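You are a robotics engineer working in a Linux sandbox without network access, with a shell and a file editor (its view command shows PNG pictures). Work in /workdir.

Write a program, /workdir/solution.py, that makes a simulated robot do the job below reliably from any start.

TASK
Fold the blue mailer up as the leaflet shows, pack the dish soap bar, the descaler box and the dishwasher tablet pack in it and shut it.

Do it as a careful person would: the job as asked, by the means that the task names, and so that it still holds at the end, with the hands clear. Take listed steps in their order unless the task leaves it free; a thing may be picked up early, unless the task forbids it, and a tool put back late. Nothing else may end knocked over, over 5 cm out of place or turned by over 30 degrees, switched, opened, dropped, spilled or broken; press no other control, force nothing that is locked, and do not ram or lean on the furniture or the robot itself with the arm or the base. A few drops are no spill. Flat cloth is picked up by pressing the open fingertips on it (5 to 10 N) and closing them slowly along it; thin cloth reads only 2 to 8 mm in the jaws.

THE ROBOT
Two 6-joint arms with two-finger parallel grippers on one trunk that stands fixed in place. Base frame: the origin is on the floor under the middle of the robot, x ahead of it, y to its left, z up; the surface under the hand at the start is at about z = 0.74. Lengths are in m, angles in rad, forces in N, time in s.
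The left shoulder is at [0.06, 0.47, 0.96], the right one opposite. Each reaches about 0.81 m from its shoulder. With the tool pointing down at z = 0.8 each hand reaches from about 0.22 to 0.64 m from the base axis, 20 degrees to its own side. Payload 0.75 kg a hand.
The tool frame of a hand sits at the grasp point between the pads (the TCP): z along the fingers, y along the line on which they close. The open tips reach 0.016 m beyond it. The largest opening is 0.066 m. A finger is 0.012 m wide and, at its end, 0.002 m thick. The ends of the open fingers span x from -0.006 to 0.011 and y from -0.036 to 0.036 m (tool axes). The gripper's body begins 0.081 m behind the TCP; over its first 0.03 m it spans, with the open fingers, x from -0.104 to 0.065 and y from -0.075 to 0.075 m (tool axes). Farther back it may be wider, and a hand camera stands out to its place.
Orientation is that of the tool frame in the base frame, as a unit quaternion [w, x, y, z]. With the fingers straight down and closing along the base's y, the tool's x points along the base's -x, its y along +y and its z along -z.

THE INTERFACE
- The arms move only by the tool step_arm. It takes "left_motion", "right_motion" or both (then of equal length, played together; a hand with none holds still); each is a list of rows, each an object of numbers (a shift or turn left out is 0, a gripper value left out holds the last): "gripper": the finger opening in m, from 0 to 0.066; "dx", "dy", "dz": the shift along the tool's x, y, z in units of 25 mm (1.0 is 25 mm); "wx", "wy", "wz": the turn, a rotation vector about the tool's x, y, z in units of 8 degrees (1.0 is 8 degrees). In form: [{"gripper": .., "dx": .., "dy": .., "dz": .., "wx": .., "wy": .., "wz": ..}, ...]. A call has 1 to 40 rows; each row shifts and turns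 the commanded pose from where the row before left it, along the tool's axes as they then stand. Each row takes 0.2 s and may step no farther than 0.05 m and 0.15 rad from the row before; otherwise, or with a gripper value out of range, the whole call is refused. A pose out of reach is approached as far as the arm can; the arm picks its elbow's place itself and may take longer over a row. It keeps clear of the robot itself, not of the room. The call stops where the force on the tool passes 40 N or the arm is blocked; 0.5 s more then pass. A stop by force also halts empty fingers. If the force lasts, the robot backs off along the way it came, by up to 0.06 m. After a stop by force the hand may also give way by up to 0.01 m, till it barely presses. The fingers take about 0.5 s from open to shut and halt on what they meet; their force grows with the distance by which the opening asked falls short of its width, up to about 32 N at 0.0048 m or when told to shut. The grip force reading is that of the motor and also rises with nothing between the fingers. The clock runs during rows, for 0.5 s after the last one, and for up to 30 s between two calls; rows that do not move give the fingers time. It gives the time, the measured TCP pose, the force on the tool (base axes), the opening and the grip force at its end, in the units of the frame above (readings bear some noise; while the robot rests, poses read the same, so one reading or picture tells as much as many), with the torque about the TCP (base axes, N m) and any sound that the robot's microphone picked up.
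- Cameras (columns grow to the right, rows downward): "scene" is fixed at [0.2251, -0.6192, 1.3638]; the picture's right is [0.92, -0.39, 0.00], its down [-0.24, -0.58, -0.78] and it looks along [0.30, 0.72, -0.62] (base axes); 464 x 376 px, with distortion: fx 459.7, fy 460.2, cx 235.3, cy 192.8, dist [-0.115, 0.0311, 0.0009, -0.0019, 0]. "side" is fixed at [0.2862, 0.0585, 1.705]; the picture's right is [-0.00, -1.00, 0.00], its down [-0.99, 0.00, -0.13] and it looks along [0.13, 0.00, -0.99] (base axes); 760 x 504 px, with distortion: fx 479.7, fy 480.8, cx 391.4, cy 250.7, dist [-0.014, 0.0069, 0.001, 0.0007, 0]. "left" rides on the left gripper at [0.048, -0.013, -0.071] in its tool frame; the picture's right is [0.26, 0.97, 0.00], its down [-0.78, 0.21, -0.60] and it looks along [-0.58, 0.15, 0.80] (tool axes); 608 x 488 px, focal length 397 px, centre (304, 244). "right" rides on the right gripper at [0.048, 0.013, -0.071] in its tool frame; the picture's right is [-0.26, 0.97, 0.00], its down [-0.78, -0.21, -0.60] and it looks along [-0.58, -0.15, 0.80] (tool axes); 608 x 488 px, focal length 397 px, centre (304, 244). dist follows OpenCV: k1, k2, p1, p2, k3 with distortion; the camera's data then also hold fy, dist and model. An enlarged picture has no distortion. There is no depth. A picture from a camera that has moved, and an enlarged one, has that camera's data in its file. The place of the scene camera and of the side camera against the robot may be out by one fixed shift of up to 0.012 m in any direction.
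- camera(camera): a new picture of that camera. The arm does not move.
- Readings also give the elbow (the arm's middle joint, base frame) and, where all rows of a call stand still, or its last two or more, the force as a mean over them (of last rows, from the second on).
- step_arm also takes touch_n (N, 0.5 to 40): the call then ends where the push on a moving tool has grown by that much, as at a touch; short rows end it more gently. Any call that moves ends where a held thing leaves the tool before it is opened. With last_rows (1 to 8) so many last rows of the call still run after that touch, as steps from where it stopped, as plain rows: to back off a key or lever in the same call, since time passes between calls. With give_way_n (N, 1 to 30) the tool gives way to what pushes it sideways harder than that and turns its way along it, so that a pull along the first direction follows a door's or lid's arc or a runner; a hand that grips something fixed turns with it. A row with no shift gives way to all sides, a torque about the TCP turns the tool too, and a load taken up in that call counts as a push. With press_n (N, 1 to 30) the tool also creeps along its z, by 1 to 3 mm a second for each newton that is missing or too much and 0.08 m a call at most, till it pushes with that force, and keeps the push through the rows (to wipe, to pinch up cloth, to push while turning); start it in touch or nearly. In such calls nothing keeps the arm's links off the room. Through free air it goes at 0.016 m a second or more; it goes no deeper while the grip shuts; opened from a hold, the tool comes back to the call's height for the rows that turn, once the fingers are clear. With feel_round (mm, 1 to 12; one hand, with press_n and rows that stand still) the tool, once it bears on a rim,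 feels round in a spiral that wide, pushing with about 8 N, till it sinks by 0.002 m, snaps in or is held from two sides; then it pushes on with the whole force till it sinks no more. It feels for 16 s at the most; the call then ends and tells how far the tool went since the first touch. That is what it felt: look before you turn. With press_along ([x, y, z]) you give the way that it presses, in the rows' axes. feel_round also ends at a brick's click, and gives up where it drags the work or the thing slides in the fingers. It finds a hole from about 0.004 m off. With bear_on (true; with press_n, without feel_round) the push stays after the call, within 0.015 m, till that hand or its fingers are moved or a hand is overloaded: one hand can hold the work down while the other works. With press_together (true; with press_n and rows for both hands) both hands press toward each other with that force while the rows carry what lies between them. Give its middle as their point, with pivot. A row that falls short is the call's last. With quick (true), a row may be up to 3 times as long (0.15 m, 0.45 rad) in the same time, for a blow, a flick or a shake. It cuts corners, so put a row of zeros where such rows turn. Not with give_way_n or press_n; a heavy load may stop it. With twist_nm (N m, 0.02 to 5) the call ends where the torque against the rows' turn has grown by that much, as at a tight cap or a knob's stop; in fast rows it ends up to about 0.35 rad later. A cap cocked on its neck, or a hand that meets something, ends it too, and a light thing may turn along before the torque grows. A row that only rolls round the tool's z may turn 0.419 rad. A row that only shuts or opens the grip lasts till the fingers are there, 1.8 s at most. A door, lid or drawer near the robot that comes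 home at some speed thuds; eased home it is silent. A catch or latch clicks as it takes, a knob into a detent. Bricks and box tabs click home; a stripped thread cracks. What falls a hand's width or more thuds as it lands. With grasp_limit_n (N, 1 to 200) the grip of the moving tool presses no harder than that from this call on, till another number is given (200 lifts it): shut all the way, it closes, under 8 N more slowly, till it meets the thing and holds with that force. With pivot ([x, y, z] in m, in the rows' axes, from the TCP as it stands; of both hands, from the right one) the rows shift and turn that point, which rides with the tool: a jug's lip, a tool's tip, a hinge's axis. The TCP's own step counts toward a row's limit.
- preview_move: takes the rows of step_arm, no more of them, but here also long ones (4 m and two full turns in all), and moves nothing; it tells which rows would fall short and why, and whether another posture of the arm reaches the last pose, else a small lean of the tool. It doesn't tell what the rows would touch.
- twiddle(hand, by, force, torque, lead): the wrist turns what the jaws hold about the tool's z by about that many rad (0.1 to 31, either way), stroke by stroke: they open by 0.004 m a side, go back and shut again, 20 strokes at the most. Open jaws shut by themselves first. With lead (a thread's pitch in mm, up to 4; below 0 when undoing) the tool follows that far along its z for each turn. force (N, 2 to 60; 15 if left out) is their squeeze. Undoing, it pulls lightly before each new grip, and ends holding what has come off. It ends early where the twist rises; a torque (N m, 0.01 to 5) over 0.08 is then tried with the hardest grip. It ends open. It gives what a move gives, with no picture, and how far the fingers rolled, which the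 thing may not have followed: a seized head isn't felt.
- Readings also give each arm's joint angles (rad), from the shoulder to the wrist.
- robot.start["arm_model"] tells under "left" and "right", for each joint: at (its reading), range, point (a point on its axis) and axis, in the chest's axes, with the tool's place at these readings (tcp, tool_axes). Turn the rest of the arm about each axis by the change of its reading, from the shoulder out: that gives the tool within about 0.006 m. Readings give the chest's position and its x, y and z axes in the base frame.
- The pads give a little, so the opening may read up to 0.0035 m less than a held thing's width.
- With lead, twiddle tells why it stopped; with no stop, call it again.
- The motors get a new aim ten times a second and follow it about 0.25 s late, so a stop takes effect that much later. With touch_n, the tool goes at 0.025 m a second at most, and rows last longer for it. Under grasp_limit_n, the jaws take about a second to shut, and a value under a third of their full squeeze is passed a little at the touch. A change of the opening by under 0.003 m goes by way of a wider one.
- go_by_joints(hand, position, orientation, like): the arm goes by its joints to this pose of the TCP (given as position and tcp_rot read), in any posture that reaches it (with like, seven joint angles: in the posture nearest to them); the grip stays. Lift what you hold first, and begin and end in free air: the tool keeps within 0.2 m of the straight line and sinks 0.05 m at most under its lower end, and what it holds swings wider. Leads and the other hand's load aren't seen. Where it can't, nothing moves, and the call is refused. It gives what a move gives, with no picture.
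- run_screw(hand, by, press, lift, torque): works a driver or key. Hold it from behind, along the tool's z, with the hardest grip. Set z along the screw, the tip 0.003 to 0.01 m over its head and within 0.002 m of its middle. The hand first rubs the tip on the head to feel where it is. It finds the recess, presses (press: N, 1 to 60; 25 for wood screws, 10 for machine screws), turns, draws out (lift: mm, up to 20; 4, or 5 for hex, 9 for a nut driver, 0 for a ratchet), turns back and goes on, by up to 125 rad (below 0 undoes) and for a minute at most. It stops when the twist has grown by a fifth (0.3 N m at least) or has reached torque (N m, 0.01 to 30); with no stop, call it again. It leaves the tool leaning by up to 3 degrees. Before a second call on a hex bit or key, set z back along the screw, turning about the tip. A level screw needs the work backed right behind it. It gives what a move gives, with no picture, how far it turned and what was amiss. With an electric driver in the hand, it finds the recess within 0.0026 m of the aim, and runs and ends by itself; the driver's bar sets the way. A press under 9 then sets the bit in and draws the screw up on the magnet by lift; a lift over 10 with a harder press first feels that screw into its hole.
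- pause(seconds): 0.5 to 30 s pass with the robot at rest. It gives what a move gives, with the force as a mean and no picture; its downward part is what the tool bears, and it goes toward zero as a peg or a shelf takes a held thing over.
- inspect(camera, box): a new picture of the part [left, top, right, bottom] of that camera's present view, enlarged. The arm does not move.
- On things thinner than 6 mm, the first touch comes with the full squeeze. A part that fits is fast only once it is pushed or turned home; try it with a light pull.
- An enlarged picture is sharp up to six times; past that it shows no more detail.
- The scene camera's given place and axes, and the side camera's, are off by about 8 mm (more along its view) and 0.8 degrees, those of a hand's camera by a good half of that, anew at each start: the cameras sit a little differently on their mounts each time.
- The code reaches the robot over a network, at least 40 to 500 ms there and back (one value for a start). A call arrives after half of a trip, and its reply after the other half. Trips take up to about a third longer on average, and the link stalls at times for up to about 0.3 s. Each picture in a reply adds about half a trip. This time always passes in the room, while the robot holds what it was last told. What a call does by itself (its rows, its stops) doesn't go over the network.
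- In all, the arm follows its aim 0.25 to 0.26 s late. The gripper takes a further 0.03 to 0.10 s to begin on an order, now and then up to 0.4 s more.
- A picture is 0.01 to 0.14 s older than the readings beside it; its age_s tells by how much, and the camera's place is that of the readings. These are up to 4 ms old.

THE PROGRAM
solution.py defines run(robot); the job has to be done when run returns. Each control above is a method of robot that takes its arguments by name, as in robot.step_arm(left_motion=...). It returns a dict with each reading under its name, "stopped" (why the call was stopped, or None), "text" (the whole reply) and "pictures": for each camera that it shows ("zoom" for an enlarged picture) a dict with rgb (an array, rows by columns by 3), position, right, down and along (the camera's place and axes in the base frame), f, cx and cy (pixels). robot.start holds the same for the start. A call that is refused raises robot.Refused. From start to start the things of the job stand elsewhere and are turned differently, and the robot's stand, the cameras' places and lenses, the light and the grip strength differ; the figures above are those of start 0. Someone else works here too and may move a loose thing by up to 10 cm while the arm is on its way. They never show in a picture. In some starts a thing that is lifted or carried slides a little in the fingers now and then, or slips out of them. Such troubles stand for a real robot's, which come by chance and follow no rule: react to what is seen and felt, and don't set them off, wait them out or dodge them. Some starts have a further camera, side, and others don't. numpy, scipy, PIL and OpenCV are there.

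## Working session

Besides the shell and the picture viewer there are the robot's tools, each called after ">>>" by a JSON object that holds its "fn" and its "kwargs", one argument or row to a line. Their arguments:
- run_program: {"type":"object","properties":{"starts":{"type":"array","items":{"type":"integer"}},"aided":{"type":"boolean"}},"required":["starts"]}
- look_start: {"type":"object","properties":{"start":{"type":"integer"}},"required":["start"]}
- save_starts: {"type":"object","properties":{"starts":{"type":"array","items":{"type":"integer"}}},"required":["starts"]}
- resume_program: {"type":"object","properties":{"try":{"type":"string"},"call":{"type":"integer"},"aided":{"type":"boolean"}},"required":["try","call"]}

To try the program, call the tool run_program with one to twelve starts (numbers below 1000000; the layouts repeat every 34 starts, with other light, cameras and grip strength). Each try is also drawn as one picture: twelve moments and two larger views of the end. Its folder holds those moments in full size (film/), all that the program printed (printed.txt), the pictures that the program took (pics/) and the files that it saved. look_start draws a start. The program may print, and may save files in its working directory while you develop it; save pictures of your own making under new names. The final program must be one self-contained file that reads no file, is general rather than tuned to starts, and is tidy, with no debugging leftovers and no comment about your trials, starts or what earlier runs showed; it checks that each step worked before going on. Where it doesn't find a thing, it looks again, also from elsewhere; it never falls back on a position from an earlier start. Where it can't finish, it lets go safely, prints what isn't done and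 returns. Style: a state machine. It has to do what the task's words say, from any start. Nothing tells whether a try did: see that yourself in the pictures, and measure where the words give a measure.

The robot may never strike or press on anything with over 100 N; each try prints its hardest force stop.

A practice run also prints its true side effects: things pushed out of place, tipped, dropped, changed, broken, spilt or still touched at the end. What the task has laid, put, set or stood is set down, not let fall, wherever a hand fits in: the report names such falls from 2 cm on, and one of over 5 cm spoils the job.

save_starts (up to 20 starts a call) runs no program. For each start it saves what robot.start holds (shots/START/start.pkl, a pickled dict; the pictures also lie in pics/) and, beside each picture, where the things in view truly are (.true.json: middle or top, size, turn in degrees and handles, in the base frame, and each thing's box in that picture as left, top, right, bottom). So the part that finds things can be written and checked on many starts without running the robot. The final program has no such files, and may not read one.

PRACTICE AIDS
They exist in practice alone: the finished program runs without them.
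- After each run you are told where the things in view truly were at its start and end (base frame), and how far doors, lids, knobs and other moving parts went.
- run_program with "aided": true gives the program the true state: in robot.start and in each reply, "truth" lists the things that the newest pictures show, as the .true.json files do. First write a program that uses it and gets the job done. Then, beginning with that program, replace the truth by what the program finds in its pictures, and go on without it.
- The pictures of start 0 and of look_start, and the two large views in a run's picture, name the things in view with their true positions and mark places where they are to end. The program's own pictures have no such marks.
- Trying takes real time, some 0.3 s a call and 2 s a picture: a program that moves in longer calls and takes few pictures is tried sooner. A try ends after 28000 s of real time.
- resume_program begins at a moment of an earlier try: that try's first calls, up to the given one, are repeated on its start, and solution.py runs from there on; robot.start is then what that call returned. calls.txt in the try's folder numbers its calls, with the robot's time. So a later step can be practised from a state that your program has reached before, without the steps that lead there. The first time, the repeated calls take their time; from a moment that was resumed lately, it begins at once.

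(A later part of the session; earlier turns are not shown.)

```bash
cd /workdir; cat dev/x.py
```

```text
np.set_printoptions(precision=1,suppress=True,linewidth=200)
class X(Body):
    dyl=0
    def __init__(s,robot):
        super().__init__(robot)
        s.arm["left"].off=np.radians([-1.0,-0.1,0.1,2.0,0.4,-2.6]); s.arm["right"].off=np.radians([-0.2,0.2,-0.4,0.2,0.7,-4.2])
        s.W=pose(rotv([0,0,YAW22]),[*C22,0.74]); s.cams=pickle.loads(CAMS)
    def tip(s,h,dy=0): return apply(inv(s.W)@s.arm[h].T,TIP+[0,dy/1000,0])*1000
    def snap(s,label,P=(0,0,30),half=130,cam="side",dy=0):
        c=s.cams[cam]; box=boxof(c,apply(s.W,np.array(P)/1000),half/1000); s.pic(cam,box,label); s.say(label,s.log[-1]["truth"],dy)
    def say(s,label,truth=None,dy=0):
        o=[]
        for t in truth or []:
            n=t["name"][12:]
            if t["name"]=="blue mailer": o.insert(0,"M%s y%d t%d"%(np.round(apply(inv(s.W),t["centre"])*1000).astype(int),t["yaw"]+90,t["tilt"]))
            elif "now" in t and abs(t["now"])>=1.5: o.append(n.replace("left ","L").replace("right ","R").replace(" wall","").replace("wall ","").replace("lid wing","wing")+"=%.0f"%t["now"])
        f=lambda v:" ".join("%.0f"%u for u in v)
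        print(label,"L",f(s.tip("left",s.dyl)),"/",f(s.arm["left"].force),"R",f(s.tip("right",dy)),"/",f(s.arm["right"].force),"|"," ".join(sorted(o)))
    def mv(s,step=0.02,grip={},load={},opts={},**p): s.move({h:[s.W@T for T in (v if isinstance(v,list) else [v])] for h,v in p.items()},step,grip=grip,load=load,**opts)
    def sw(s,grip={},**p): s.swing({h:s.W@T for h,T in p.items()},grip=grip)
def grab(b,T,f=8,g=None):
    """put hands down (tool poses by height) and press"""
    b.sw(grip={h:0 if g is None else g for h in T},**{h:t(50) for h,t in T.items()}); b.learn(*T)
    b.mv(**{h:t(9) for h,t in T.items()}); b.settle(*T,n=1); b.mv(step=0.003,**{h:t(2.8) for h,t in T.items()})
    b.mv(load={h:[0,0,-f] for h in T},**{h:t(2.8) for h,t in T.items()})
def release(b,*hands,up=50):
    b.move({h:b.arm[h].aim for h in hands},load={h:[0,0,0] for h in hands}); b.move({h:pose(np.eye(3),[0,0,up/1000])@b.arm[h].aim for h in hands})
DRY=False
def rehome(b):
    if DRY and b.W[0,3]<0.33: b.W=pose(np.eye(3),[0.365,0.025,0.74])
    b.pic("side",boxof(b.cams["side"],b.W[:3,3],0.15),"rehome"); t=[t for t in b.log.pop()["truth"] or [] if t["name"]=="blue mailer"]
    if t: b.W=pose(rotv([0,0,np.radians(t[0]["yaw"]+90)]),[*t[0]["centre"][:2],0.74]); print("home",t[0]["centre"],t[0]["yaw"])
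def lean(k,t): return [0,-k*sd(t),-cd(t)]
def run(robot):
    b=X(robot)
    try: go(b)
    finally: b.save()
class Count:
    def __init__(s,robot,n): s._r=robot; s.n=n; s.start=robot.start; s.Refused=robot.Refused
    def __getattr__(s,k):
        f=getattr(s._r,k)
        def g(*a,**kw): s.n+=1; return f(*a,**kw)
        return g
def freeze(b):
    d={k:v for k,v in b.__dict__.items() if k not in("robot","log","r","arm","cams")}
    return pickle.dumps((b.robot.n,d,{h:{k:v for k,v in a.__dict__.items() if k!="kin"} for h,a in b.arm.items()}))
def run(robot):
    robot=Count(robot,0); st=robot.start
    if STATE: robot.start={**pickle.loads(START0),**{k:v for k,v in st.items() if k!="arm_model"}}
    b=X(robot); marks={}
    if STATE:
        robot.n,d,arms=pickle.loads(STATE); b.__dict__.update(d)
        for h in HANDS: b.arm[h].__dict__.update(arms[h])
    try:
        for f in STEPS[FIRST:]:
            marks[f.__name__]=freeze(b); f(b)
        marks["end"]=freeze(b)
    except RuntimeError as e: print("ERR",e)
    finally:
        b.save(); pickle.dump(marks,open("marks.pkl","wb")); print("marks",{k:pickle.loads(v)[0] for k,v in marks.items()})
HAND={1:"left",-1:"right"}
def side(k,x,u,z,e,g=66,az=0,roll=0,flip=1):
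    """hand of side k, pointing inward at elevation e; the lower fingertip at (x,k*u,z)"""
    d=[sd(az)*cd(e),-k*cd(az)*cd(e),-sd(e)]; R=frame(d,[-flip,0,0])@rotv([0,0,np.radians(k*roll)])
    return tool([x,k*u,z],d,R[:,0],k*flip*g/2)
def span(k,x,u,z,t): return tool([x,k*u,z+5*sd(t)],lean(k,t),[0,k,0])
def go1(b,k,path,load=None,g=None,step=0.02,**kw):
    h=HAND[k]; b.mv(step=step,grip={} if g is None else {h:tuple(v/1000 for v in g) if isinstance(g,tuple) else g/1000},load={} if load is None else {h:load},opts=kw,**{h:path})
def sw1(b,k,T,g=None): h=HAND[k]; b.sw(grip={} if g is None else {h:g/1000},**{h:T}); b.learn(h)
def hold2(b,k,x,u,t,f): grab(b,{HAND[k]:lambda z:span(k,x,u,z,t)},f,0.066)
def look(b,label,k=-1,P=(0,0,40),half=170,g=66,cam="side"):
    b.dyl=g/2 if k==1 else 0; b.snap(label,P,half,cam,dy=-g/2 if k==-1 else 0)
def truth_of(b,name,P):
    b.pic("side",boxof(b.cams["side"],P,0.12)); t=[t for t in b.log.pop()["truth"] or [] if t["name"]==name]
    return t[0] if t else dict(centre=P,yaw=0)
def carry(b,k,name,P,to,yaw):
    t=truth_of(b,name,P); h=HAND[k]; a=t["yaw"]%180+90
    def at(p,a,z): return pose(frame([0,0,-1],[cd(a),sd(a),0]),[p[0],p[1],0.74+z/1000])
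    a=(a+90-180+k*-40+90)%180-90+180+k*40
    b.swing({h:at(t["centre"],a,80)},grip={h:0.066}); b.learn(h); b.move({h:at(t["centre"],a,19)}); b.move({h:b.arm[h].aim},grip={h:0.0})
    b.move({h:[at(t["centre"],a,70),at(to,yaw,70),at(to,yaw,20)]}); b.move({h:b.arm[h].aim},grip={h:0.066}); b.move({h:at(to,yaw,90)})
def pry(b,k,x,hinge,r,peak=38,e=33,N=7,name=""):
    h=HAND[k]; u=hinge+r; tip=lambda:b.tip(h,k*33)*[1,k,1]; go1(b,k,side(k,x,u+8,8,e)); b.settle(h)
    for attempt in range(4):
        go1(b,k,[side(k,x,u+6,4,e),side(k,x,u+4,1,e)],step=0.003); go1(b,k,side(k,x,u+4,1,e),load=[0,0,-3]); p0=tip(); go1(b,k,[side(k,x,u,1,e)]*2,load=[0,-k*N,-3])
        p=tip(); f=b.arm[h].force; at=lambda a:side(k,x,p[1]-r+r*cd(a),0.8+r*sd(a),e)
        go1(b,k,[at(peak*i/5) for i in (1,2,3,4,5)],load=[0,-k*N*0.6*cd(peak),-N*0.6*sd(peak)+1]); p1=tip(); f1=b.arm[h].force; look(b,"pried",k)
        go1(b,k,[side(k,x,u+5,r*sd(peak)*0.8,e),side(k,x,u+12,10,e),side(k,x,u+9,5,e)],load=[0,0,0]); b.pic(h,label="before")
        go1(b,k,side(k,x,u-12,5,e),step=0.005); p2=tip(); print("  down",p0,"push",p,f,"top",p1,f1,"probe",p2,b.arm[h].force); b.pic(h,label="probe")
        if DRY or angle(b,name)>8: return
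        go1(b,k,side(k,x,u+8,8,e))
    raise RuntimeError("no lift")
def holdB(x,t): return lambda z:tool([x,0,z+5*sd(t)],[sd(t),0,-cd(t)],[1,0,0])
def ready(b):
    for k in (1,-1): h=HAND[k]; b.anchor(h,best_joints(b.arm[h],b.W@span(k,0,130,120,20)))
def drag(b):
    at=lambda dx:{HAND[k]:(lambda z,k=k:span(k,dx,130,z,20)) for k in (1,-1)}
    grab(b,at(0),6,0.066); b.mv(step=0.015,**{h:t(2.8) for h,t in at(60).items()}); release(b,*HANDS,up=80); b.mv(**{h:pose(np.eye(3),[0,0.08*k,0.1])@at(60)[h](50) for k,h in HAND.items()}); rehome(b)
def park(b):
    carry(b,-1,"dishwasher tablet pack",[0.476,-0.189,0.748],[0.26,-0.30],180)
def wedge(b,k,s,r,hinge,end,peak,f,e=33,N=5):
    h=HAND[k]; at=lambda a,u:side(k,s*(45.5+r*cd(a)+4*sd(a)),u,0.5+r*sd(a),e); tip=lambda:b.tip(h,k*33)*[1,k,1]
    go1(b,k,[at(4,end-20),at(3,hinge+6)],step=0.007,load=[0,-k*2,0])
    go1(b,k,[at(2,hinge),at(2,hinge-4),at(2,hinge-5)],load=[0,-k*N,0]); look(b,"wedged",k)
    go1(b,k,[at(4,hinge-5),at(6,hinge-6)],load=[0,-k*3,f])
    go1(b,k,[at(a,hinge-6) for a in np.arange(10,peak+1,10)],load=[-s*f*sd(peak),0,f*cd(peak)]); b.take(b.robot.pause(seconds=3)); look(b,"heaved",k)
    go1(b,k,[at(a,hinge-6) for a in np.arange(peak-10,peak/2-15,-10)],load=[0,0,0]); go1(b,k,at(peak/2-14,end+25)); look(b,"off",k)
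def hold3(b,k,T,f,g=66):
    h=HAND[k]; a=b.arm[h]
    if a.load[2]<-1: b.move({h:a.aim},load={h:[0,0,0]}); b.move({h:pose(np.eye(3),[0,0,0.012])@a.aim})
    up=pose(np.eye(3),[0,0,max(0,0.74+0.04-a.aim[2,3])])@a.aim; near=np.linalg.norm(a.aim[:3,3]-(b.W@T(0))[:3,3])<0.06
    if near: b.move({h:[up,b.W@T(25)]},grip={h:g/1000})
    else:
        b.move({h:pose(np.eye(3),[0,0,max(0,0.74+0.11-a.aim[2,3])])@a.aim}); sw1(b,k,T(95),g)
    go1(b,k,T(9)); b.settle(h,n=1); go1(b,k,T(2.8),step=0.003); go1(b,k,T(2.8),load=[0,0,-f])
def hB(k,x,u,t): return lambda z:tool([x,k*u,z+5*sd(t)],[sd(t),0,-cd(t)],[1,0,0])
def hC(k,x,u,t): return lambda z:span(k,x,u,z,t)
def stroke(b,k,s,R,a0,a1,f,e0,g=0,wait=4):
    def at(a,u=None):
        r=np.interp(a,[30,140],R); e=np.interp(a,[90,150],[e0,40 if g==0 else e0]); d=1+5*sd(a)
        return side(k,s*(45.5+r*cd(a)+d*sd(a)),np.interp(a,[40,100],[73,64]) if u is None else u,1.4+r*sd(a)-d*cd(a),e,g)
    go1(b,k,at(a0,150),g=g); go1(b,k,at(a0))
    go1(b,k,[at(a) for a in np.arange(a0+10,91,10)],load=[-s*f,0,0]); look(b,"mid",k,g=g)
    go1(b,k,[at(a) for a in np.linspace(100,a1,5)],load=[-s*f*sd(a1),0,f*cd(a1)]); b.take(b.robot.pause(seconds=wait)); look(b,"peak",k,g=g)
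    go1(b,k,[at(a) for a in np.arange(a1-10,a1*0.55-25,-10)],load=[0,0,0],step=0.03); go1(b,k,at(a1*0.55-20,150)); look(b,"off",k,g=g)
def push_front(b,k,a0,a1,t=8,wait=4):
    h=HAND[k]; r=53
    def at(a,up=0): d=2+4*sd(a); return tool([-(45.5+r*cd(a)+d*sd(a)),0,1.4+r*sd(a)-d*cd(a)+up],[sd(t),0,-cd(t)],[-1,0,0])
    b.move({h:pose(np.eye(3),[0,0,0.08])@b.arm[h].aim}); sw1(b,k,at(a0-25,70),66); go1(b,k,at(a0-25))
    go1(b,k,[at(a) for a in np.arange(a0-15,91,10)],load=[3,0,0]); look(b,"mid",k,g=0)
    go1(b,k,[at(a) for a in np.linspace(100,a1,5)],load=[3*sd(a1),0,3*cd(a1)-1]); b.take(b.robot.pause(seconds=wait)); look(b,"peak",k,g=0)
    go1(b,k,[at(a) for a in np.arange(a1-10,55,-10)],load=[0,0,0],step=0.03); go1(b,k,at(60,70)); look(b,"off",k,g=0)
def angle(b,name,P=(0,0,30)):
    for cam in ("side","scene"):
        b.pic(cam,boxof(b.cams[cam],apply(b.W,np.array(P)/1000),0.15)); T=b.log.pop()["truth"] or []
        t=[t["now"] for t in T if t["name"]=="blue mailer "+name]
        if t: return t[0]
def roll_back(b,k,a0,a1,r=172,wait=4):
    h=HAND[k]
    def at(a,u=52,be=0):
        rad=np.array([cd(a),0,sd(a)]); return tool(np.array([45.5,k*u,1.4])+r*rad,np.array([0,-k*cd(be),0])-sd(be)*rad,rad)
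    b.move({h:pose(np.eye(3),[0,k*0.03,0.09])@b.arm[h].aim}); sw1(b,k,at(a0+4,165),66); go1(b,k,at(a0+2)); go1(b,k,[at(a0+2)]*2,g=0); look(b,"gripped",k,g=0); print(b.arm[h].opening)
    go1(b,k,[at(a) for a in np.linspace(a0+6,90,10)],step=0.03); look(b,"mid",k,g=0)
    go1(b,k,[at(a) for a in np.linspace(96,a1,9)],step=0.03); b.take(b.robot.pause(seconds=wait)); look(b,"peak",k,g=0)
    go1(b,k,[at(a) for a in np.linspace(a1-6,84,10)],step=0.03); go1(b,k,[at(84)]*2,g=66); go1(b,k,at(84,165)); look(b,"off",k,g=0)
def shift(b,k,T,x,y,yaw,f):
    """with the hand holding lightly at T, drag the blank to a new pose and press"""
    h=HAND[k]; W=pose(rotv([0,0,np.radians(yaw)]),[x,y,0.74]); n=int(max(abs(np.degrees(logr(W[:3,:3].T@b.W[:3,:3])[2]))/3,np.linalg.norm(W[:3,3]-b.W[:3,3])/0.015))+1
    b.move({h:[blend(b.W,W,(i+1)/n)@T(2.8) for i in range(n)]}); b.W=W; go1(b,k,T(2.8),load=[0,0,-f])
def err(b,h): a=b.arm[h]; return (b.W[:3,:3].T@(apply(a.T,TIP)-apply(a.aim,TIP)))*1000

def up(b,k,z,dy=0): h=HAND[k]; b.move({h:pose(np.eye(3),[0,k*dy/1000,z/1000])@b.arm[h].aim})
def unload(b,k): h=HAND[k]; b.move({h:b.arm[h].aim},load={h:[0,0,0]})
def front_pinch(k,a,u=35,t=42,r=25,dz=0):
    w=np.array([-cd(a),0,sd(a)]); y=np.array([0,k,0.]); return tool(np.array([-45.55,0,1.4+dz])+r*w+u*y,-cd(t)*w-sd(t)*y,y)
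def ear_sweep(b,k,s,a,end=150,e=45,rw=22,rho=32,wait=3):
    w=np.array([s*cd(a),0,sd(a)]); n=np.array([-s*sd(a),0,cd(a)]); y=np.array([0,k,0.])
    def at(f,dz=0):
        p=np.array([s*45.55,k*79.9,1.4+dz])+rw*w+rho*(cd(f)*y+sd(f)*n)-4*(-sd(f)*y+cd(f)*n)
        return side(k,p[0],k*p[1],p[2],e,0,flip=-s)
    T=at(-25); sw1(b,k,pose(np.eye(3),[0,k*0.05,0.06])@T,0); go1(b,k,T)
    go1(b,k,[at(f) for f in np.linspace(-10,end,14)]); b.take(b.robot.pause(seconds=wait)); look(b,"ear peak",k,g=0)
    go1(b,k,[at(f) for f in np.linspace(end-15,60,7)]); go1(b,k,pose(np.eye(3),[0,k*0.06,0.03])@at(60)); look(b,"ear off",k,g=0)
def jaw(k,u,z,e,g,inner,x=0):
    """hand in the y-z plane, housing to the front; the inner or the outer fingertip at (u,z)"""
    return side(k,x,u,z,e,-g if inner else g,flip=-1)
arc=lambda a,r=116:(83.3+r*cd(a)+2*sd(a),1.4+r*sd(a)-2*cd(a))
over=lambda a,r=50:(81.5-r*sd(a)+2*cd(a),66+r*cd(a)+2*sd(a))
def flap1(b,k,x=0):
    go1(b,k,[jaw(k,*arc(a),33,66,0,x) for a in np.linspace(8,45,6)])
    go1(b,k,[jaw(k,*arc(a),33,66,0,x) for a in np.linspace(52,88,6)])
    go1(b,k,[jaw(k,*over(a),33,66,0,x) for a in np.linspace(10,70,5)])
    go1(b,k,[jaw(k,*over(a),33,66,0,x) for a in np.linspace(55,10,4)]+[jaw(k,*arc(a),33,66,0,x) for a in (80,70,60)]+[jaw(k,190,110,33,66,0,x)],step=0.03); look(b,"off",k)
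def inner(a,r):
    """point on the outer face of the inner wall, rolled over by a, r from its crease"""
    t=np.interp(a,[0,60,120,165,180],[0,48,88,84,72]); return 83.3-6.85*sd(t)-r*sd(a)+2*cd(a),64.4+6.85*cd(t)+r*cd(a)+2*sd(a)
def flap2(b,k,x=0):
    sw1(b,k,jaw(k,172,116,68,66,1,x),66)
    go1(b,k,[jaw(k,*arc(a,121),68,66,1,x) for a in np.linspace(55,88,5)]+[jaw(k,*inner(75*s,53),68+12*s,66,1,x) for s in np.linspace(0,1,7)[1:]])
    go1(b,k,[jaw(k,*inner(75+45*s,54),80+10*s,66,1,x) for s in np.linspace(0,1,7)[1:]]); look(b,"o120",k,g=-66)
def flap3(b,k,x=0):
    h=HAND[k]; P=[inner(a,54) for a in (120,126,132,138,144,150,156,162)]; G=np.linspace(66,30,8)
    go1(b,k,[jaw(k,*p,90,g,1,x) for p,g in zip(P[1:],G[1:])],g=(66,30)); look(b,"g30",k,g=-30)
    for attempt in range(3):
        go1(b,k,[jaw(k,75,12,90,10,1,x)]*2,g=0,load=[0,0,0],grasp_limit_n=200); look(b,"shut",k,g=-10); print(b.arm[h].opening,b.r["right_gripper_force"]); heard=b.r.get("heard")
        for z,f in ((10,8),(7,13)):
            if heard: break
            go1(b,k,[jaw(k,75,z,90,10,1,x)]*2,g=0,load=[0,0,-f],grasp_limit_n=10); heard=b.r.get("heard"); look(b,"push",k,g=-10)
        if heard: break
        go1(b,k,[jaw(k,73,12,90,16,1,x)]*2,g=16,load=[0,0,0])
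    b.move({h:b.arm[h].T},load={h:[0,0,-5]},grip={h:0.0},grasp_limit_n=200)
def turned(T,w,dy=0): R=rotv(np.radians(w)); p=apply(T,TIP+[0,dy/1000,0]); return pose(R,p-R@p)@T
def hD(k,x,u,tx,ty): return lambda z:tool([x,k*u,z+5*sd(ty)],[sd(tx),-k*sd(ty),-cd(tx)*cd(ty)],[0,k,0])
def heave_pose(k,s,a,u,r=50,e=33,roll=0): return turned(side(k,s*(45.5+r*cd(a)+4*sd(a)),u,0.5+r*sd(a),e),[0,-s*roll*a,0],k*33)
def ear_pose(k,s,a,f,e,rw,rho=32,az=0,flip=-1,off=4):
    w=np.array([s*cd(a),0,sd(a)]); n=np.array([-s*sd(a),0,cd(a)]); y=np.array([0,k,0.])
    p=np.array([s*45.55,k*79.9,1.4])+rw*w+rho*(cd(f)*y+sd(f)*n)-off*(-sd(f)*y+cd(f)*n)
    return side(k,p[0],k*p[1],p[2],e,0,az=az,flip=flip)
def jawflip(k,u,z,e,g,inner,x=0,flip=-1): return side(k,x,u,z,e,-g if inner else g,flip=flip)
```

```bash
cd /workdir; cat dev/e15.py; echo ------; cat dev/e19.py; echo ------; cat dev/model.py; echo -----; cat dev/shape.py; echo ----; cat tools/mk.py tools/dry.py tools/des.py tools/show.py; echo ----; cat tmp/t.py
```

```text
def jaw(k,u,z,e,g,inner,x=0): return side(k,x,u,z,e,-g if inner else g,flip=1)
def back1(b):
    sw1(b,-1,side(-1,72,135,60,33),66); hold3(b,1,hC(1,4,5,28),19,50); rehome(b); pry(b,-1,72,79.9,41,name="right back ear"); wedge(b,-1,1,50,79.9,121,62,3)
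def front1(b):
    go1(b,-1,[side(-1,90,150,30,33),side(-1,-72,140,30,33)]); rehome(b); pry(b,-1,-72,79.9,41,name="right front ear"); wedge(b,-1,-1,50,79.9,121,80,3)
def pinch(b):
    unload(b,1); up(b,1,70); rehome(b); dx=lambda x:pose(np.eye(3),[x/1000,0,0])
    sw1(b,1,dx(-12)@front_pinch(1,85,r=85,u=85),66); go1(b,1,dx(-12)@front_pinch(1,85,r=16,u=45)); b.settle("left",n=1)
    go1(b,1,[dx(-12*(1-s))@front_pinch(1,85,r=16,u=45) for s in np.linspace(0,1,7)[1:]],g=(66,0)); go1(b,1,front_pinch(1,88,r=14,u=45),load=[0,0,-10]); look(b,"pressed",1,g=0); rehome(b)
def sweep(b,k,s,a,rw,give=0,f0=-25,end=150,e=44):
    at=lambda f:ear_pose(k,s,a+give*cd(f),f,e,rw,flip=1)
    sw1(b,k,pose(np.eye(3),[0,k*0.05,0.05])@at(f0),0); go1(b,k,[pose(np.eye(3),[0,k*0.025,0])@at(f0),at(f0)])
    go1(b,k,[at(f) for f in np.linspace(f0+10,end,14)]); b.take(b.robot.pause(seconds=2)); look(b,"ear peak",k,g=0)
    go1(b,k,[at(f) for f in np.linspace(end-15,60,7)]+[pose(np.eye(3),[0,k*0.06,0.04])@at(60)]); look(b,"ear off",k,g=0)
def ear(b):
    sweep(b,-1,-1,86,22); sweep(b,-1,1,30,36,5,-8)
def fork(b):
    sw1(b,-1,jaw(-1,240,80,33,66,0),66); go1(b,1,front_pinch(1,84,r=14,u=45,dz=35),load=[0,0,0]); go1(b,-1,[jaw(-1,240,7,33,66,0,-10),jaw(-1,199,7,33,66,0,-10)]); look(b,"fork",-1)
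    go1(b,1,front_pinch(1,88,r=14,u=45),load=[0,0,0]);  go1(b,1,front_pinch(1,88,r=14,u=45),load=[0,0,-10]); rehome(b)
def r1(b): flap1(b,-1)
def r2(b): flap2(b,-1); flap3(b,-1)
def clamp(t=37,z=13,x=8,tilt=0):
    T=tool([x,-79.9,z],[sd(t),0,-cd(t)],[-1,0,0]); R=rotv([np.radians(tilt),0,0]); p=np.array([0,-0.0847,0]); return pose(R,p-R@p)@T
def swap(b):
    go1(b,-1,[jaw(-1,75,14,90,10,1)]*2,g=24,load=[0,0,0]); go1(b,-1,clamp()); go1(b,-1,[clamp()]*2,g=0,load=[0,0,-8]); look(b,"clamped",g=0)
    go1(b,1,[front_pinch(1,86,r=14,u=45)]*2,g=50,load=[0,0,0]); go1(b,1,front_pinch(1,86,r=90,u=100)); look(b,"let go",g=0); rehome(b)
def ear2(b):
    sweep(b,1,-1,78,26,0); sweep(b,1,1,30,36,5,-8)
def tilted(u,z,tilt): return -84.7+(u+84.7)*cd(tilt)-z*sd(tilt),(u+84.7)*sd(tilt)+z*cd(tilt)
def fork2(b):
    sw1(b,1,jaw(1,250,130,33,66,0),66); go1(b,-1,[clamp(tilt=a) for a in (5,10,15,22)],load=[0,0,-2]); look(b,"tilted",g=0)
    go1(b,1,[jaw(1,*tilted(235,-22,22),33,66,0),jaw(1,*tilted(199,-22,22),33,66,0)]); look(b,"fork",1)
    S=np.linspace(0,1,9)[1:]
    b.mv(right=[clamp(tilt=22*(1-s)) for s in S],left=[jaw(1,*tilted(*arc(-10+65*s),22*(1-s)),33,66,0) for s in S],step=0.1,load={"right":[0,0,-8]}); look(b,"down",1)
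def l1(b):
    k=1;x=0
    go1(b,k,[jaw(k,*arc(a),33,66,0,x) for a in np.linspace(60,88,5)]); look(b,"88",k)
    go1(b,k,[jaw(k,*over(a),33,66,0,x) for a in np.linspace(10,70,5)]); look(b,"o70",k)
    go1(b,k,[jaw(k,*over(a),33,66,0,x) for a in np.linspace(55,10,4)]+[jaw(k,*arc(a),33,66,0,x) for a in (80,70,60)]+[jaw(k,190,110,33,66,0,x)],step=0.03); look(b,"off",k); rehome(b)
def l2(b): flap2(b,1,9); flap3(b,1,9)
def fin(b):
    go1(b,1,[jaw(1,75,20,90,10,1)]*2,g=45,load=[0,0,0]); up(b,1,110); look(b,"end",cam="scene",half=130); look(b,"end",half=130)
STEPS=[back1,front1,pinch,ear,fork,r1,r2,swap,ear2,fork2,l1,l2,fin]
------
def front1(b):
    sw1(b,-1,side(-1,-72,135,60,33),66); hold3(b,1,hC(1,6,5,28),19,52); rehome(b); pry(b,-1,-72,79.9,41,name="right front ear"); wedge(b,-1,-1,50,79.9,121,80,3)
def back1(b):
    go1(b,-1,[side(-1,-90,160,40,33),side(-1,72,140,30,33)]); rehome(b); pry(b,-1,72,79.9,41,name="right back ear"); wedge(b,-1,1,50,79.9,121,62,3)
def behind(a,r=155,u=52):
    e=np.interp(a,[15,50,100,150],[35,18,18,28]); d=np.interp(a,[20,90,150],[14,9,6])
    return side(-1,45.5+r*cd(a)+d*sd(a),u,1.4+r*sd(a)-d*cd(a),e,0)
def back2(b):
    hold3(b,1,hC(1,0,138,38),20); rehome(b)
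    sw1(b,-1,behind(25,u=165),0); go1(b,-1,[behind(15,u=160),behind(15)])
    for A in ((25,35,45,55,65),(75,85,95,105),(115,125,135,143),(150,)):
        go1(b,-1,[behind(a) for a in A],step=0.03); look(b,"a%d"%A[-1],g=0)
    b.take(b.robot.pause(seconds=4)); go1(b,-1,[behind(a) for a in (140,130,120,110,100,90,80,72)]+[behind(72,u=160)],step=0.03); look(b,"off",g=0); look(b,"off",g=0,cam="scene")
STEPS=[front1,back1,back2]
------
THICK=0.0028
def mirrored(pts): return pts+[(x,-y) for x,y in pts[::-1]]
def panel_table():
    """name: parent, outline and a point and the axis of its crease, in mm on the flat blank (x to the lid, y to the left)."""
    t={"base":(None,mirrored([(-45.55,83.3),(45.55,83.3)]),(0,0),(1,0)),
       "front":("base",mirrored([(-97,2),(-101,8.5),(-107.8,11.3),(-107.8,79.9),(-45.55,79.9)]),(-45.55,0),(0,1)),
       "back":("base",mirrored([(45.55,79.9),(108.4,79.9)]),(45.55,0),(0,-1)),
       "lid":("back",mirrored([(108.4,72.3),(196,72.3)]),(108.4,0),(0,-1)),
       "tuck":("lid",mirrored([(196,67.2),(230,67.2),(239,65.5),(246.3,60.6),(251,53.5),(252.7,45)]),(196,0),(0,-1))}
    ear=[(49,79.9),(49,116.6),(53.2,121),(90.3,121),(104.9,96),(106,79.9)]
    for n,k in (("left",1),("right",-1)):
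        for name,parent,pts,y in (
            ("outer","base",[(-45.5,83.3),(-46.7,89.5),(-46.7,146.3),(46.7,146.3),(46.7,89.5),(45.5,83.3)],83.3),
            ("top",n+" outer",[(-42.4,146.3),(-42.3,153.15),(42.3,153.15),(42.4,146.3)],146.3),
            ("inner",n+" top",[(-42.3,153.15),(-39.2,213.9),(39.2,213.9),(42.3,153.15)],153.15),
            ("back ear","back",ear,79.9),("front ear","front",[(-x,y) for x,y in ear[::-1]],79.9),
            ("wing","lid",[(111.7,72.3),(112.8,81),(117.2,92.8),(124.9,104),(136.5,116.2),(148.5,125.6),(170.2,125.6),(189.6,72.3)],72.3)):
            t[n+" "+name]=(parent,[(a,k*b) for a,b in pts[::k]],(0,k*y),(k,0))
    return t
PANELS=panel_table(); NAMES=list(PANELS); HINGES=NAMES[1:]
def panel_poses(angles):
    """Pose of each panel (flat-blank coordinates to mailer frame, whose origin is in the base's mid plane); angles in degrees."""
    out={"base":np.eye(4)}
    for n in HINGES:
        parent,_,c,a=PANELS[n]; c=np.array([*c,0])/1000; R=rotv(np.array([*a,0])*np.radians(angles.get(n,0)))
        out[n]=out[parent]@pose(R,c-R@c)
    return out
def apply(T,P): return np.asarray(P)@T[:3,:3].T+T[:3,3]
def rim_samples(step=0.003):
    """Points on the cut edges: panel, place and outward normal."""
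    polys={n:np.float32(PANELS[n][1]) for n in NAMES}; out=[]
    for n,p in polys.items():
        for a,b in zip(p,np.roll(p,-1,0)):
            L=np.linalg.norm(b-a); d=(b-a)/L; nrm=np.array([-d[1],d[0]]); k=max(1,int(L/1000/step))
            for u in (np.arange(k)+0.5)/k:
                q=a+u*(b-a); o=q+0.8*nrm
                if not any(cv2.pointPolygonTest(v,tuple(map(float,o)),False)>=0 for v in polys.values()) and not (abs(q[0])<12 and abs(q[1])>213):
                    out.append((NAMES.index(n),*q/1000,*nrm))
    for k in (1,-1):
        for x in np.arange(-9,10,3.0):
            out+=[(0,x/1000,k*0.074,0,k),(0,x/1000,k*0.0794,0,-k)]
        out+=[(0,e*0.011,k*0.0767,-e,0) for e in (1,-1)]
    return np.array(out)
RIM=rim_samples()
class Cam:
    def __init__(s,pic):
        s.rgb=pic["rgb"]; s.T=pose(Rot.from_matrix(np.stack([pic["right"],pic["down"],pic["along"]],1)).as_matrix(),pic["position"])
        s.f=np.array([pic["f"],pic.get("fy",pic["f"])]); s.c=np.array([pic["cx"],pic["cy"]])-0.5; s.dist=pic.get("dist")
    def project(s,P,T=None):
        T=s.T if T is None else T; Q=(np.asarray(P)-T[:3,3])@T[:3,:3]; z=np.maximum(Q[...,2:],1e-3); n=Q[...,:2]/z
        if s.dist is not None:
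            k1,k2,p1,p2,k3=s.dist; x,y=n[...,0],n[...,1]; r=np.minimum(x*x+y*y,1.2); g=1+r*(k1+r*(k2+r*k3))
            n=np.stack([x*g+2*p1*x*y+p2*(r+2*x*x),y*g+p1*(r+2*y*y)+2*p2*x*y],-1)
        return n*s.f+s.c
def sample(img,uv):
    uv=np.float32(uv); sh=uv.shape[:-1]; uv=uv.reshape(sh[0],-1,2)
    return cv2.remap(img,uv[...,0],uv[...,1],cv2.INTER_LINEAR,borderValue=0).reshape(*sh,*img.shape[2:])
def nudge(T,d): return pose(rotv(d[3:])@T[:3,:3],T[:3,3]+d[:3])
def fit_flat(cam,M,T=None,reaches=(40,25,12,6,4,3,3),keep=None):
    """Camera pose from the outline of the flat blank at M."""
    T=cam.T if T is None else T; T0=T; im=cam.rgb.astype("f4"); blue=cv2.GaussianBlur(im[...,2]-0.6*im[...,0],(0,0),0.7)
    isblue=cv2.GaussianBlur(((im[...,2]-im[...,0])>0.2*im[...,2]+8).astype("f4"),(0,0),0.7); warm=cv2.GaussianBlur((im[...,0]-im[...,2]>12).astype("f4"),(0,0),0.7)
    rim=RIM if keep is None else RIM[np.isin(RIM[:,0],[NAMES.index(n) for n in keep])]
    P=apply(M,np.c_[rim[:,1:3],np.full(len(rim),THICK/2)]); N=np.c_[rim[:,3:5],np.zeros(len(rim))]@M[:3,:3].T; D=np.cross(N,M[:3,2])
    h,w=blue.shape
    for reach in reaches:
        uv=cam.project(P,T); t=cam.project(P+1e-4*D,T)-uv; n=np.c_[-t[:,1],t[:,0]]; n/=np.linalg.norm(n,axis=1)[:,None]+1e-12
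        n*=np.sign(((cam.project(P+1e-4*N,T)-uv)*n).sum(1))[:,None]
        ks=np.arange(-reach-2,reach+2.1,0.5); G=uv[:,None]+ks[None,:,None]*n[:,None]
        pr=sample(blue,G); g=pr[:,:-4]-pr[:,4:]; C=G[:,2:-2]
        ok=(sample(isblue,C-2.5*n[:,None])>0.5)&(np.maximum(sample(warm,C+3*n[:,None]),sample(warm,C+6*n[:,None]))>0.5)
        sc=np.where(ok,g,0)*(1-0.5*np.abs(ks[2:-2])/(reach+1)); i=np.clip(sc.argmax(1),1,g.shape[1]-2); j=np.arange(len(i))
        a,b,c=g[j,i-1],g[j,i],g[j,i+1]; off=ks[2:-2][i]+0.5*np.clip(0.5*(a-c)/np.minimum(a-2*b+c,-1e-3),-1,1)
        use=(sc.max(1)>10)&(uv[:,0]>3)&(uv[:,0]<w-4)&(uv[:,1]>3)&(uv[:,1]<h-4)
        if use.sum()<15: return T0,0,9
        E=(uv+off[:,None]*n)[use]; Pu=P[use]; nu=n[use]
        for _ in range(4):
            f=lambda A:((cam.project(Pu,A)-E)*nu).sum(1)
            r=f(T); J=np.stack([(f(nudge(T,1e-5*e))-r)/1e-5 for e in np.eye(6)],1); sg=max(reach/5,0.6); W=1/(1+(r/sg)**2)/sg**2
            Pr=np.diag(1/np.r_[[0.01]*3,[0.06]*3]**2); d0=np.r_[T[:3,3]-T0[:3,3],logr(T[:3,:3]@T0[:3,:3].T)]
            T=nudge(T,-np.linalg.solve(J.T@(J*W[:,None])+Pr,J.T@(W*r)+Pr@d0))
    return T,int((np.abs(r)<1).sum()),float(np.median(np.abs(r)))
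def flat_pose(x,y,yaw): return pose(rotv([0,0,yaw]),[x,y,0.74+THICK/2])
-----
def block(x,y,z,step=8):
    g=[np.linspace(a,b,int(abs(b-a)/step)+2) for a,b in (x,y,z)]; P=np.stack(np.meshgrid(*g,indexing="ij"),-1); m=np.ones(P.shape[:3],bool); m[1:-1,1:-1,1:-1]=False
    return P[m]
def finger_points():
    out=[]
    for z in np.r_[16,13,10,np.arange(6,-82,-5.0)]:
        x0=np.interp(z,[-81,-66,-58,16],[-22,-29,-28,-1.5]); x1=np.interp(z,[-81,-62,-52,-36,16],[16,27,27,17,8.5])
        y0=np.interp(z,[-81,16],[6,0]); y1=np.interp(z,[-81,-42,16],[27,24,1.8])
        out+=[(x,y,z) for x in np.linspace(x0,x1,5) for y in (y0,y1)]
    return np.array(out)
FINGER=finger_points()
TRUNK=np.vstack([block((-25,15),(-75,75),(-110,-81)),block((15,30),(-45,45),(-110,-81)),block((-104,-55),(-22,22),(-145,-83)),block((-55,-25),(-18,18),(-135,-105)),block((-32,28),(-30,30),(-230,-110),12)])
def hand_points(hand,opening):
    """Points on the gripper's surface, in the tool frame."""
    f=FINGER+[0,500*opening,0]; y=13 if hand=="right" else -13
    return np.vstack([f,f*[1,-1,1],TRUNK,block((42,65),(y-12,y+12),(-90,-65))])/1000
----
"""mk.py dev/eN.py [run mark [first_step]]"""
import sys,pickle,numpy as np,glob
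TP=pickle.load(open('/workdir/tmp/true_pose.pkl','rb')); st=pickle.load(open('/workdir/shots/22/start.pkl','rb'))
cams={k:{**v,'rgb':np.zeros((v['rgb'].shape[0]//8,v['rgb'].shape[1]//8,0),'u1')} for k,v in st['pictures'].items()}
src=''.join(open(f'/workdir/dev/{f}.py').read() for f in ('base','kin','model','arm','x'))
src+=f"YAW22={TP[22][0]}; C22={[float(v) for v in TP[22][1]/1000]}; CAMS={pickle.dumps(cams)!r}\nSTART0={pickle.dumps({k:v for k,v in st.items() if k!='pictures'})!r}\n"+open(sys.argv[1]).read()
if len(sys.argv)>2:
    d=glob.glob(f'/workdir/runs/{int(sys.argv[2]):03d}*')[0]; s=pickle.load(open(d+'/marks.pkl','rb'))[sys.argv[3]]
    src+=f"STATE={s!r}\nFIRST=[f.__name__ for f in STEPS].index({sys.argv[-1]!r})\n"; print('resume',d.split('/')[-1],'call',pickle.loads(s)[0])
else: src+="STATE=None; FIRST=0\n"
open('/workdir/solution.py','w').write(src)
import sys,pickle,numpy as np,io,contextlib,os
os.chdir('/workdir/tmp')
exec(open('/workdir/solution.py').read()); exec(open('/workdir/dev/shape.py').read()); from scipy.spatial import cKDTree
TR={h:[] for h in HANDS}; ARMS={}; _o=Arm.order
def order(s,q): TR[s.hand].append(q); ARMS[s.hand]=s; return _o(s,q)
Arm.order=order
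class Mock:
    class Refused(Exception): pass
    def __init__(s,n):
        s.start=pickle.load(open(f'/workdir/shots/{n}/start.pkl','rb')); s.r=dict(s.start); s.K={h:Kin(s.start,h) for h in HANDS}
        s.T={h:read_pose(s.r,h) for h in HANDS}; s.t=0; s.n=0; s.last=None
    def step_arm(s,**kw):
        s.n+=1; s.t+=0.6+0.2*max(len(v) for k,v in kw.items() if k.endswith('motion'))
        tr={h:[s.T[h]] for h in HANDS}
        for h in HANDS:
            for row in kw.get(h+'_motion',[]):
                d=np.array([row.get(k,0) for k in ('dx','dy','dz')])*0.025; w=np.array([row.get(k,0) for k in ('wx','wy','wz')])*np.radians(8)
                assert np.linalg.norm(d)<=0.05 and np.linalg.norm(w)<=0.15,(s.n,h,d,w)
                q=TR[h].pop(0); s.T[h]=ARMS[h].at(q); T=s.K[h].fk(q)
                if abs(q[4])<0.2: print('  near singular',s.n,h,np.degrees(q).round(),file=sys.stderr)
                tr[h].append(s.T[h])
                if 'gripper' in row: s.r[h+'_opening']=row['gripper']
                x,y,z,w=Rot.from_matrix(T[:3,:3]).as_quat(); s.r[h+'_position']=T[:3,3].copy(); s.r[h+'_tcp_rot']=[w,x,y,z]; s.r[h+'_joint angles']=np.insert(q,2,0)
        gap=9;plate=9;low=9
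        for i in range(1,max(map(len,tr.values()))):
            P=[apply(tr[h][min(i,len(tr[h])-1)],hand_points(h,s.r[h+'_opening'])) for h in HANDS]; A=np.vstack(P)
            gap=min(gap,cKDTree(P[0]).query(P[1],distance_upper_bound=0.05)[0].min()); plate=min(plate,np.maximum(A[:,0]-0.175,A[:,2]-0.83).min()); low=min(low,A[:,2].min()-0.74)
        if gap<0.015 or plate<0.012 or low<-0.003:
            import traceback; print('  call',s.n,[f.name+':%d'%f.lineno for f in traceback.extract_stack()[2:4]],'gap %.0f plate %.0f low %.0f'%(gap*1e3,plate*1e3,low*1e3),file=sys.stderr)
        return dict(s.r)
    def go_by_joints(s,hand,position,orientation,like=None): return s.step_arm(**{hand+'_motion':[{}]})
    def pause(s,seconds): s.t+=seconds; return dict(s.r)
    def camera(s,camera): return {'pictures':s.start['pictures']}
    def inspect(s,camera,box): return {'pictures':{'zoom':s.start['pictures'][camera]}}
m=Mock(int(sys.argv[1]) if len(sys.argv)>1 else 22); DRY=True
if globals().get('STATE'):
    for h,a in pickle.loads(STATE)[2].items():
        m.T[h]=m.K[h].fk(a['qd']+a['off']); T=m.K[h].fk(a['qd']); x,y,z,w=Rot.from_matrix(T[:3,:3]).as_quat()
        m.r.update({h+'_opening':a['opening'],h+'_position':T[:3,3],h+'_tcp_rot':[w,x,y,z],h+'_joint angles':np.insert(a['qd'],2,0)})
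o=io.StringIO()
with contextlib.redirect_stdout(o): run(m)
print(*[l for l in o.getvalue().split('\n') if l.startswith('ERR')])
print('dry ok',m.n,'calls',round(m.t),'s')
exec(open('/workdir/tools/lib.py').read()); exec(open('/workdir/dev/arm.py').read()); exec(open('/workdir/tools/geo.py').read())
ST=start(22); ARM={h:Arm(ST,h) for h in HANDS}; W=pose(np.eye(3),[0.365,0,0.74]); MID=pose(np.eye(3),[0,0,0.0014])
def fine(h,g):
    P=hand_points(h,g); return P
def signed(P,ang):
    """per panel: (gap mm, index of the nearest hand point); a negative gap means the hand has points on both sides"""
    pp=panel_poses(ang); out={}
    for n in NAMES:
        Q=apply(inv(MID@pp[n]),P)*1000; poly=np.array(PANELS[n][1]); a=poly; b=np.roll(poly,-1,0); d=b-a
        t=np.clip(((Q[:,None,:2]-a)*d).sum(2)/(d*d).sum(1),0,1); e=np.linalg.norm(Q[:,None,:2]-a-t[...,None]*d,axis=2).min(1)
        ins=(((a[:,1]>Q[:,1:2])!=(b[:,1]>Q[:,1:2]))&(Q[:,:1]<a[:,0]+(Q[:,1:2]-a[:,1])*d[:,0]/np.where(d[:,1]==0,1e-9,d[:,1]))).sum(1)%2==1
        e0=e.copy(); e[ins]=0; g=np.hypot(e,np.maximum(np.abs(Q[:,2])-1.4,0)); i=g.argmin(); gap=g[i]
        near=ins&(np.abs(Q[:,2])<5)
        if near.any() and Q[near,2].min()<0<Q[near,2].max(): i=np.flatnonzero(near)[e0[near].argmax()]; gap=-e0[i]
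        out[n]=(gap,i)
    return out
def chk(h,T,g,ang,label='',lim=10,other=None):
    L=hand_points(h,g); P=apply(T,L); o=[]
    for n,(gap,i) in signed(P,ang).items():
        if gap<lim: o.append('%s %.0f@(%d,%d,%d)'%(n.replace('left ','L').replace('right ','R'),gap,*L[i]*1000))
    try: q=np.degrees(best_joints(ARM[h],W@T)).round().astype(int); qs=str(q[3:])
    except RuntimeError as e: qs='UNREACH '+str(e)[-40:]
    A=apply(W,P); far=L[:,2]<-0.03; pl=np.maximum(A[:,0]-0.175,A[:,2]-0.83).min()*1000
    s=' oth %.0f'%(cKDTree(P).query(apply(other[1],hand_points(other[0],other[2])))[0].min()*1000) if other else ''
    print(label,h[0],qs,'tab %.0f'%(P[far,2].min()*1000),'plate %.0f'%pl if pl<40 else '','xmax %.0f'%(P[:,0].max()*1000),s,'|','; '.join(o))
def azel(az,e): return [cd(e)*cd(az),cd(e)*sd(az),-sd(e)]
def pic(items,out='/workdir/tmp/a.png',**k): cv2.imwrite(out,np.vstack([views(np.eye(4),a,hs,**k) for a,hs in items]))
def lean(k,t): return [0,-k*sd(t),-cd(t)]
import sys,pickle,glob,os
sys.path.insert(0,'/workdir/tools'); from mont import mont
d=sorted(glob.glob('/workdir/runs/*'),key=os.path.getmtime)[-1]
W=int(sys.argv[1]) if len(sys.argv)>1 else 4
L=[l for l in pickle.load(open(d+'/log.pkl','rb')) if 'pic' in l]
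if len(sys.argv)>2: L=eval('L['+sys.argv[2]+']')
w=min(1600//W,600)
mont([l['pic']['rgb'][:,:,::-1] for l in L],'/workdir/tmp/a.png',W,(w,int(w*0.81)),[l['label'] for l in L]); print(d,len(L))
----
exec(open('/workdir/tools/des.py').read())
s=open('/workdir/dev/x.py').read(); exec(s[s.index('HAND={1'):])
W=pose(np.eye(3),[0.361,0.0,0.74])
def slant(k,tip,e,lean,flip,roll=0):
    d=cd(lean)*np.array([0,-k*cd(e),-sd(e)])+[sd(lean),0,0]; R=frame(d,[-flip,0,0])@rotv([0,0,np.radians(k*roll)]); return tool(tip,d,R[:,0])
def earpt(k,s,a,f,rw,rho=32,off=4):
    w=np.array([s*cd(a),0,sd(a)]); n=np.array([-s*sd(a),0,cd(a)]); y=np.array([0,k,0.])
    return np.array([s*45.55,k*79.9,1.4])+rw*w+rho*(cd(f)*y+sd(f)*n)-off*(-sd(f)*y+cd(f)*n)
res=[]
for flip in (1,-1):
 for e in (25,33,42):
  for lean in (-8,0,12,25,40):
   for roll in (0,40,-40):
    o=[]
    for k in (-1,1):
      h=HAND[k]; L=hand_points(h,0); g=99; tab=99; oth=99
      for f in (-20,30,70,110,150):
        P=apply(slant(k,earpt(k,1,82,f,26),e,lean,flip,roll),L); sg=signed(P,{'back':82,'lid':10,'front':84,h+' back ear':max(f,0),h+' front ear':86})
        g=min(g,sg[h+' wing'][0],sg['lid'][0]); tab=min(tab,P[:,2].min()*1000); oth=min(oth,sg[h+' front ear'][0],sg['front'][0])
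      o+=[g,tab,oth]
    res.append((min(o[0],o[3],o[1]-3,o[2],o[5]),flip,e,lean,roll,np.round(o)))
for r in sorted(res,key=lambda r:-r[0])[:14]: print(r)
```

```bash
cd /workdir; cat tools/geo.py tools/lib.py; ls runs | tail -5; ls shots/22 shots/22/pics; python3 -c "
import json
d=json.load(open('shots/22/pics/000_side.true.json'))
for t in (d if isinstance(d,list) else d.get('things',d)): print(t)
"
```

```text
from scipy.spatial import cKDTree
def panel_gap(P,M,ang,names=None):
    """distance (mm) of points to each panel"""
    pp=panel_poses(ang); out={}
    for n in names or NAMES:
        Q=apply(inv(M@pp[n]),P)*1000; poly=np.array(PANELS[n][1]); a=poly; b=np.roll(poly,-1,0); d=b-a
        t=np.clip(((Q[:,None,:2]-a)*d).sum(2)/(d*d).sum(1),0,1); e=np.linalg.norm(Q[:,None,:2]-a-t[...,None]*d,axis=2).min(1)
        cross=((a[:,1]>Q[:,1:2])!=(b[:,1]>Q[:,1:2]))&(Q[:,:1]<a[:,0]+(Q[:,1:2]-a[:,1])*d[:,0]/np.where(d[:,1]==0,1e-9,d[:,1]))
        e[cross.sum(1)%2==1]=0; out[n]=np.hypot(e,np.maximum(np.abs(Q[:,2])-1.4,0)).min()
    return out
def views(M,ang,hands,size=420,span=0.42,c=(0,0,0.09)):
    """three orthographic views in the mailer frame; hands: list of (hand,T,opening)"""
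    pp=panel_poses(ang); ims=[]
    for U,V in (([0,-1,0],[0,0,-1]),([1,0,0],[0,0,-1]),([0,-1,0],[-1,0,0])):
        im=np.full((size,size,3),255,'u1'); f=lambda P:np.int32((np.c_[(P-c)@U,(P-c)@V]/span+0.5)*size)
        for h,T,g in hands:
            for u in f(apply(inv(M)@T,hand_points(h,g))): cv2.circle(im,tuple(map(int,u)),1,(0,0,200) if h=='right' else (0,150,0),-1)
        for n in NAMES:
            p=np.array(PANELS[n][1])/1000; cv2.polylines(im,[f(apply(pp[n],np.c_[p,0*p[:,0]]))],True,(200,80,0),1)
        ims.append(im)
    return np.hstack(ims)
import sys,pickle,glob,json,os
sys.path.insert(0,'/workdir/tools'); from mont import mont
for f in ('base','kin','model'): exec(open(f'/workdir/dev/{f}.py').read())
np.set_printoptions(precision=1,suppress=True,linewidth=200)
TP=pickle.load(open('/workdir/tmp/true_pose.pkl','rb'))
def true_M(s): y,c=TP[s%34]; return flat_pose(c[0]/1000,c[1]/1000,y)
def start(s): return pickle.load(open(f'/workdir/shots/{s}/start.pkl','rb'))
def draw(cam,M,ang={},T=None,col=(0,255,255),im=None,z=THICK/2):
    im=cam.rgb[:,:,::-1].copy() if im is None else im; pp=panel_poses(ang)
    for n in NAMES:
        p=np.array(PANELS[n][1])/1000; p=np.vstack([np.linspace(a,b,6) for a,b in zip(p,np.roll(p,-1,0))]); P=apply(M@pp[n],np.c_[p,np.full(len(p),z)])
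        TT=cam.T if T is None else T; uv=cam.project(P,TT); ok=(P-TT[:3,3])@TT[:3,2]>0.01
        for i in range(len(uv)-1):
            if ok[i] and ok[i+1]: cv2.line(im,tuple(np.int32(uv[i]*8)),tuple(np.int32(uv[i+1]*8)),col,1,cv2.LINE_AA,3)
    return im
exec(open('/workdir/dev/shape.py').read())
041_start22
042_start22
043_start22
044_start22
045_start22
shots/22:
pics
start.pkl

shots/22/pics:
000_left.json
000_left.png
000_left.true.json
000_right.json
000_right.png
000_right.true.json
000_scene.json
000_scene.png
000_scene.true.json
000_side.json
000_side.png
000_side.true.json
{'name': 'blue mailer', 'centre': [0.305, 0.025, 0.741], 'size': [0.166, 0.091, 0.003], 'yaw': -91.0, 'tilt': 0, 'foot_top_z': [0.74, 0.743], 'box': [356, 202, 435, 280]}
{'name': 'dish soap bar', 'centre': [0.287, 0.337, 0.749], 'size': [0.072, 0.046, 0.018], 'yaw': -31.0, 'tilt': 0, 'foot_top_z': [0.74, 0.758], 'box': [293, 331, 322, 370]}
{'name': 'blue mailer inside', 'top': [0.309, 0.025, 0.743], 'size': [0.122, 0.064], 'yaw': -91.0}
{'name': 'descaler box', 'centre': [0.521, 0.192, 0.748], 'size': [0.068, 0.04, 0.017], 'yaw': -110.0, 'tilt': 0, 'foot_top_z': [0.74, 0.757], 'box': [259, 217, 295, 247]}
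{'name': 'dishwasher tablet pack', 'centre': [0.476, -0.189, 0.748], 'size': [0.074, 0.042, 0.017], 'yaw': -54.0, 'tilt': 0, 'foot_top_z': [0.74, 0.757], 'box': [391, 111, 411, 143]}
{'name': 'vent tube', 'centre': [0.442, 0.425, 0.8], 'size': [0.035, 0.035, 0.1], 'yaw': -90.0, 'tilt': 0, 'foot_top_z': [0.75, 0.85], 'box': [207, 324, 221, 341]}
{'name': 'vent tube', 'centre': [0.372, 0.425, 0.8], 'size': [0.035, 0.035, 0.1], 'yaw': -90.0, 'tilt': 0, 'foot_top_z': [0.75, 0.85], 'box': [228, 348, 246, 366]}
{'name': 'vent tube', 'centre': [0.512, 0.425, 0.8], 'size': [0.035, 0.035, 0.1], 'yaw': -90.0, 'tilt': 0, 'foot_top_z': [0.75, 0.85]}
{'name': 'blue mailer right wall top', 'centre': [0.303, -0.125, 0.741], 'moves': 'turns', 'axis': [-1.0, 0.01, 0.0], 'pivot': [0.303, -0.121, 0.741], 'now': -0.0, 'shut_open': [90.0, 0.0], 'box': [424, 181, 453, 207]}
{'name': 'blue mailer right outer wall', 'centre': [0.304, -0.09, 0.741], 'moves': 'turns', 'axis': [-1.0, 0.01, 0.0], 'pivot': [0.304, -0.058, 0.741], 'now': -0.0, 'shut_open': [90.0, 0.0], 'box': [406, 182, 453, 227]}
{'name': 'blue mailer right back ear', 'centre': [0.379, -0.075, 0.741], 'handles': [[0.376, -0.089, 0.741]], 'moves': 'turns', 'axis': [-1.0, 0.01, 0.0], 'pivot': [0.382, -0.056, 0.741], 'now': 0.0, 'shut_open': [90.0, 0.0], 'box': [385, 177, 414, 202]}
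{'name': 'blue mailer right inner wall', 'centre': [0.303, -0.159, 0.741], 'handles': [[0.303, -0.182, 0.741]], 'moves': 'turns', 'axis': [-1.0, 0.01, 0.0], 'pivot': [0.303, -0.128, 0.741], 'now': -0.0, 'shut_open': [90.0, 0.0], 'box': [426, 164, 469, 205]}
{'name': 'blue mailer right front ear', 'centre': [0.229, -0.074, 0.741], 'handles': [[0.232, -0.088, 0.741]], 'moves': 'turns', 'axis': [-1.0, 0.01, 0.0], 'pivot': [0.226, -0.054, 0.741], 'now': -0.0, 'shut_open': [90.0, 0.0], 'box': [435, 217, 460, 245]}
{'name': 'blue mailer right lid wing', 'centre': [0.456, -0.071, 0.741], 'handles': [[0.463, -0.094, 0.741]], 'moves': 'turns', 'axis': [-1.0, 0.01, 0.0], 'pivot': [0.455, -0.048, 0.741], 'now': 0.0, 'shut_open': [90.0, 0.0], 'box': [357, 155, 386, 187]}
{'name': 'blue mailer back wall', 'centre': [0.382, 0.024, 0.741], 'moves': 'turns', 'axis': [-0.01, -1.0, 0.0], 'pivot': [0.35, 0.025, 0.741], 'now': -0.0, 'shut_open': [90.0, 0.0], 'box': [337, 185, 404, 252]}
{'name': 'blue mailer front wall', 'centre': [0.228, 0.026, 0.741], 'moves': 'turns', 'axis': [0.01, 1.0, 0.0], 'pivot': [0.259, 0.026, 0.741], 'now': 0.0, 'shut_open': [90.0, 0.0], 'box': [387, 228, 454, 298]}
```

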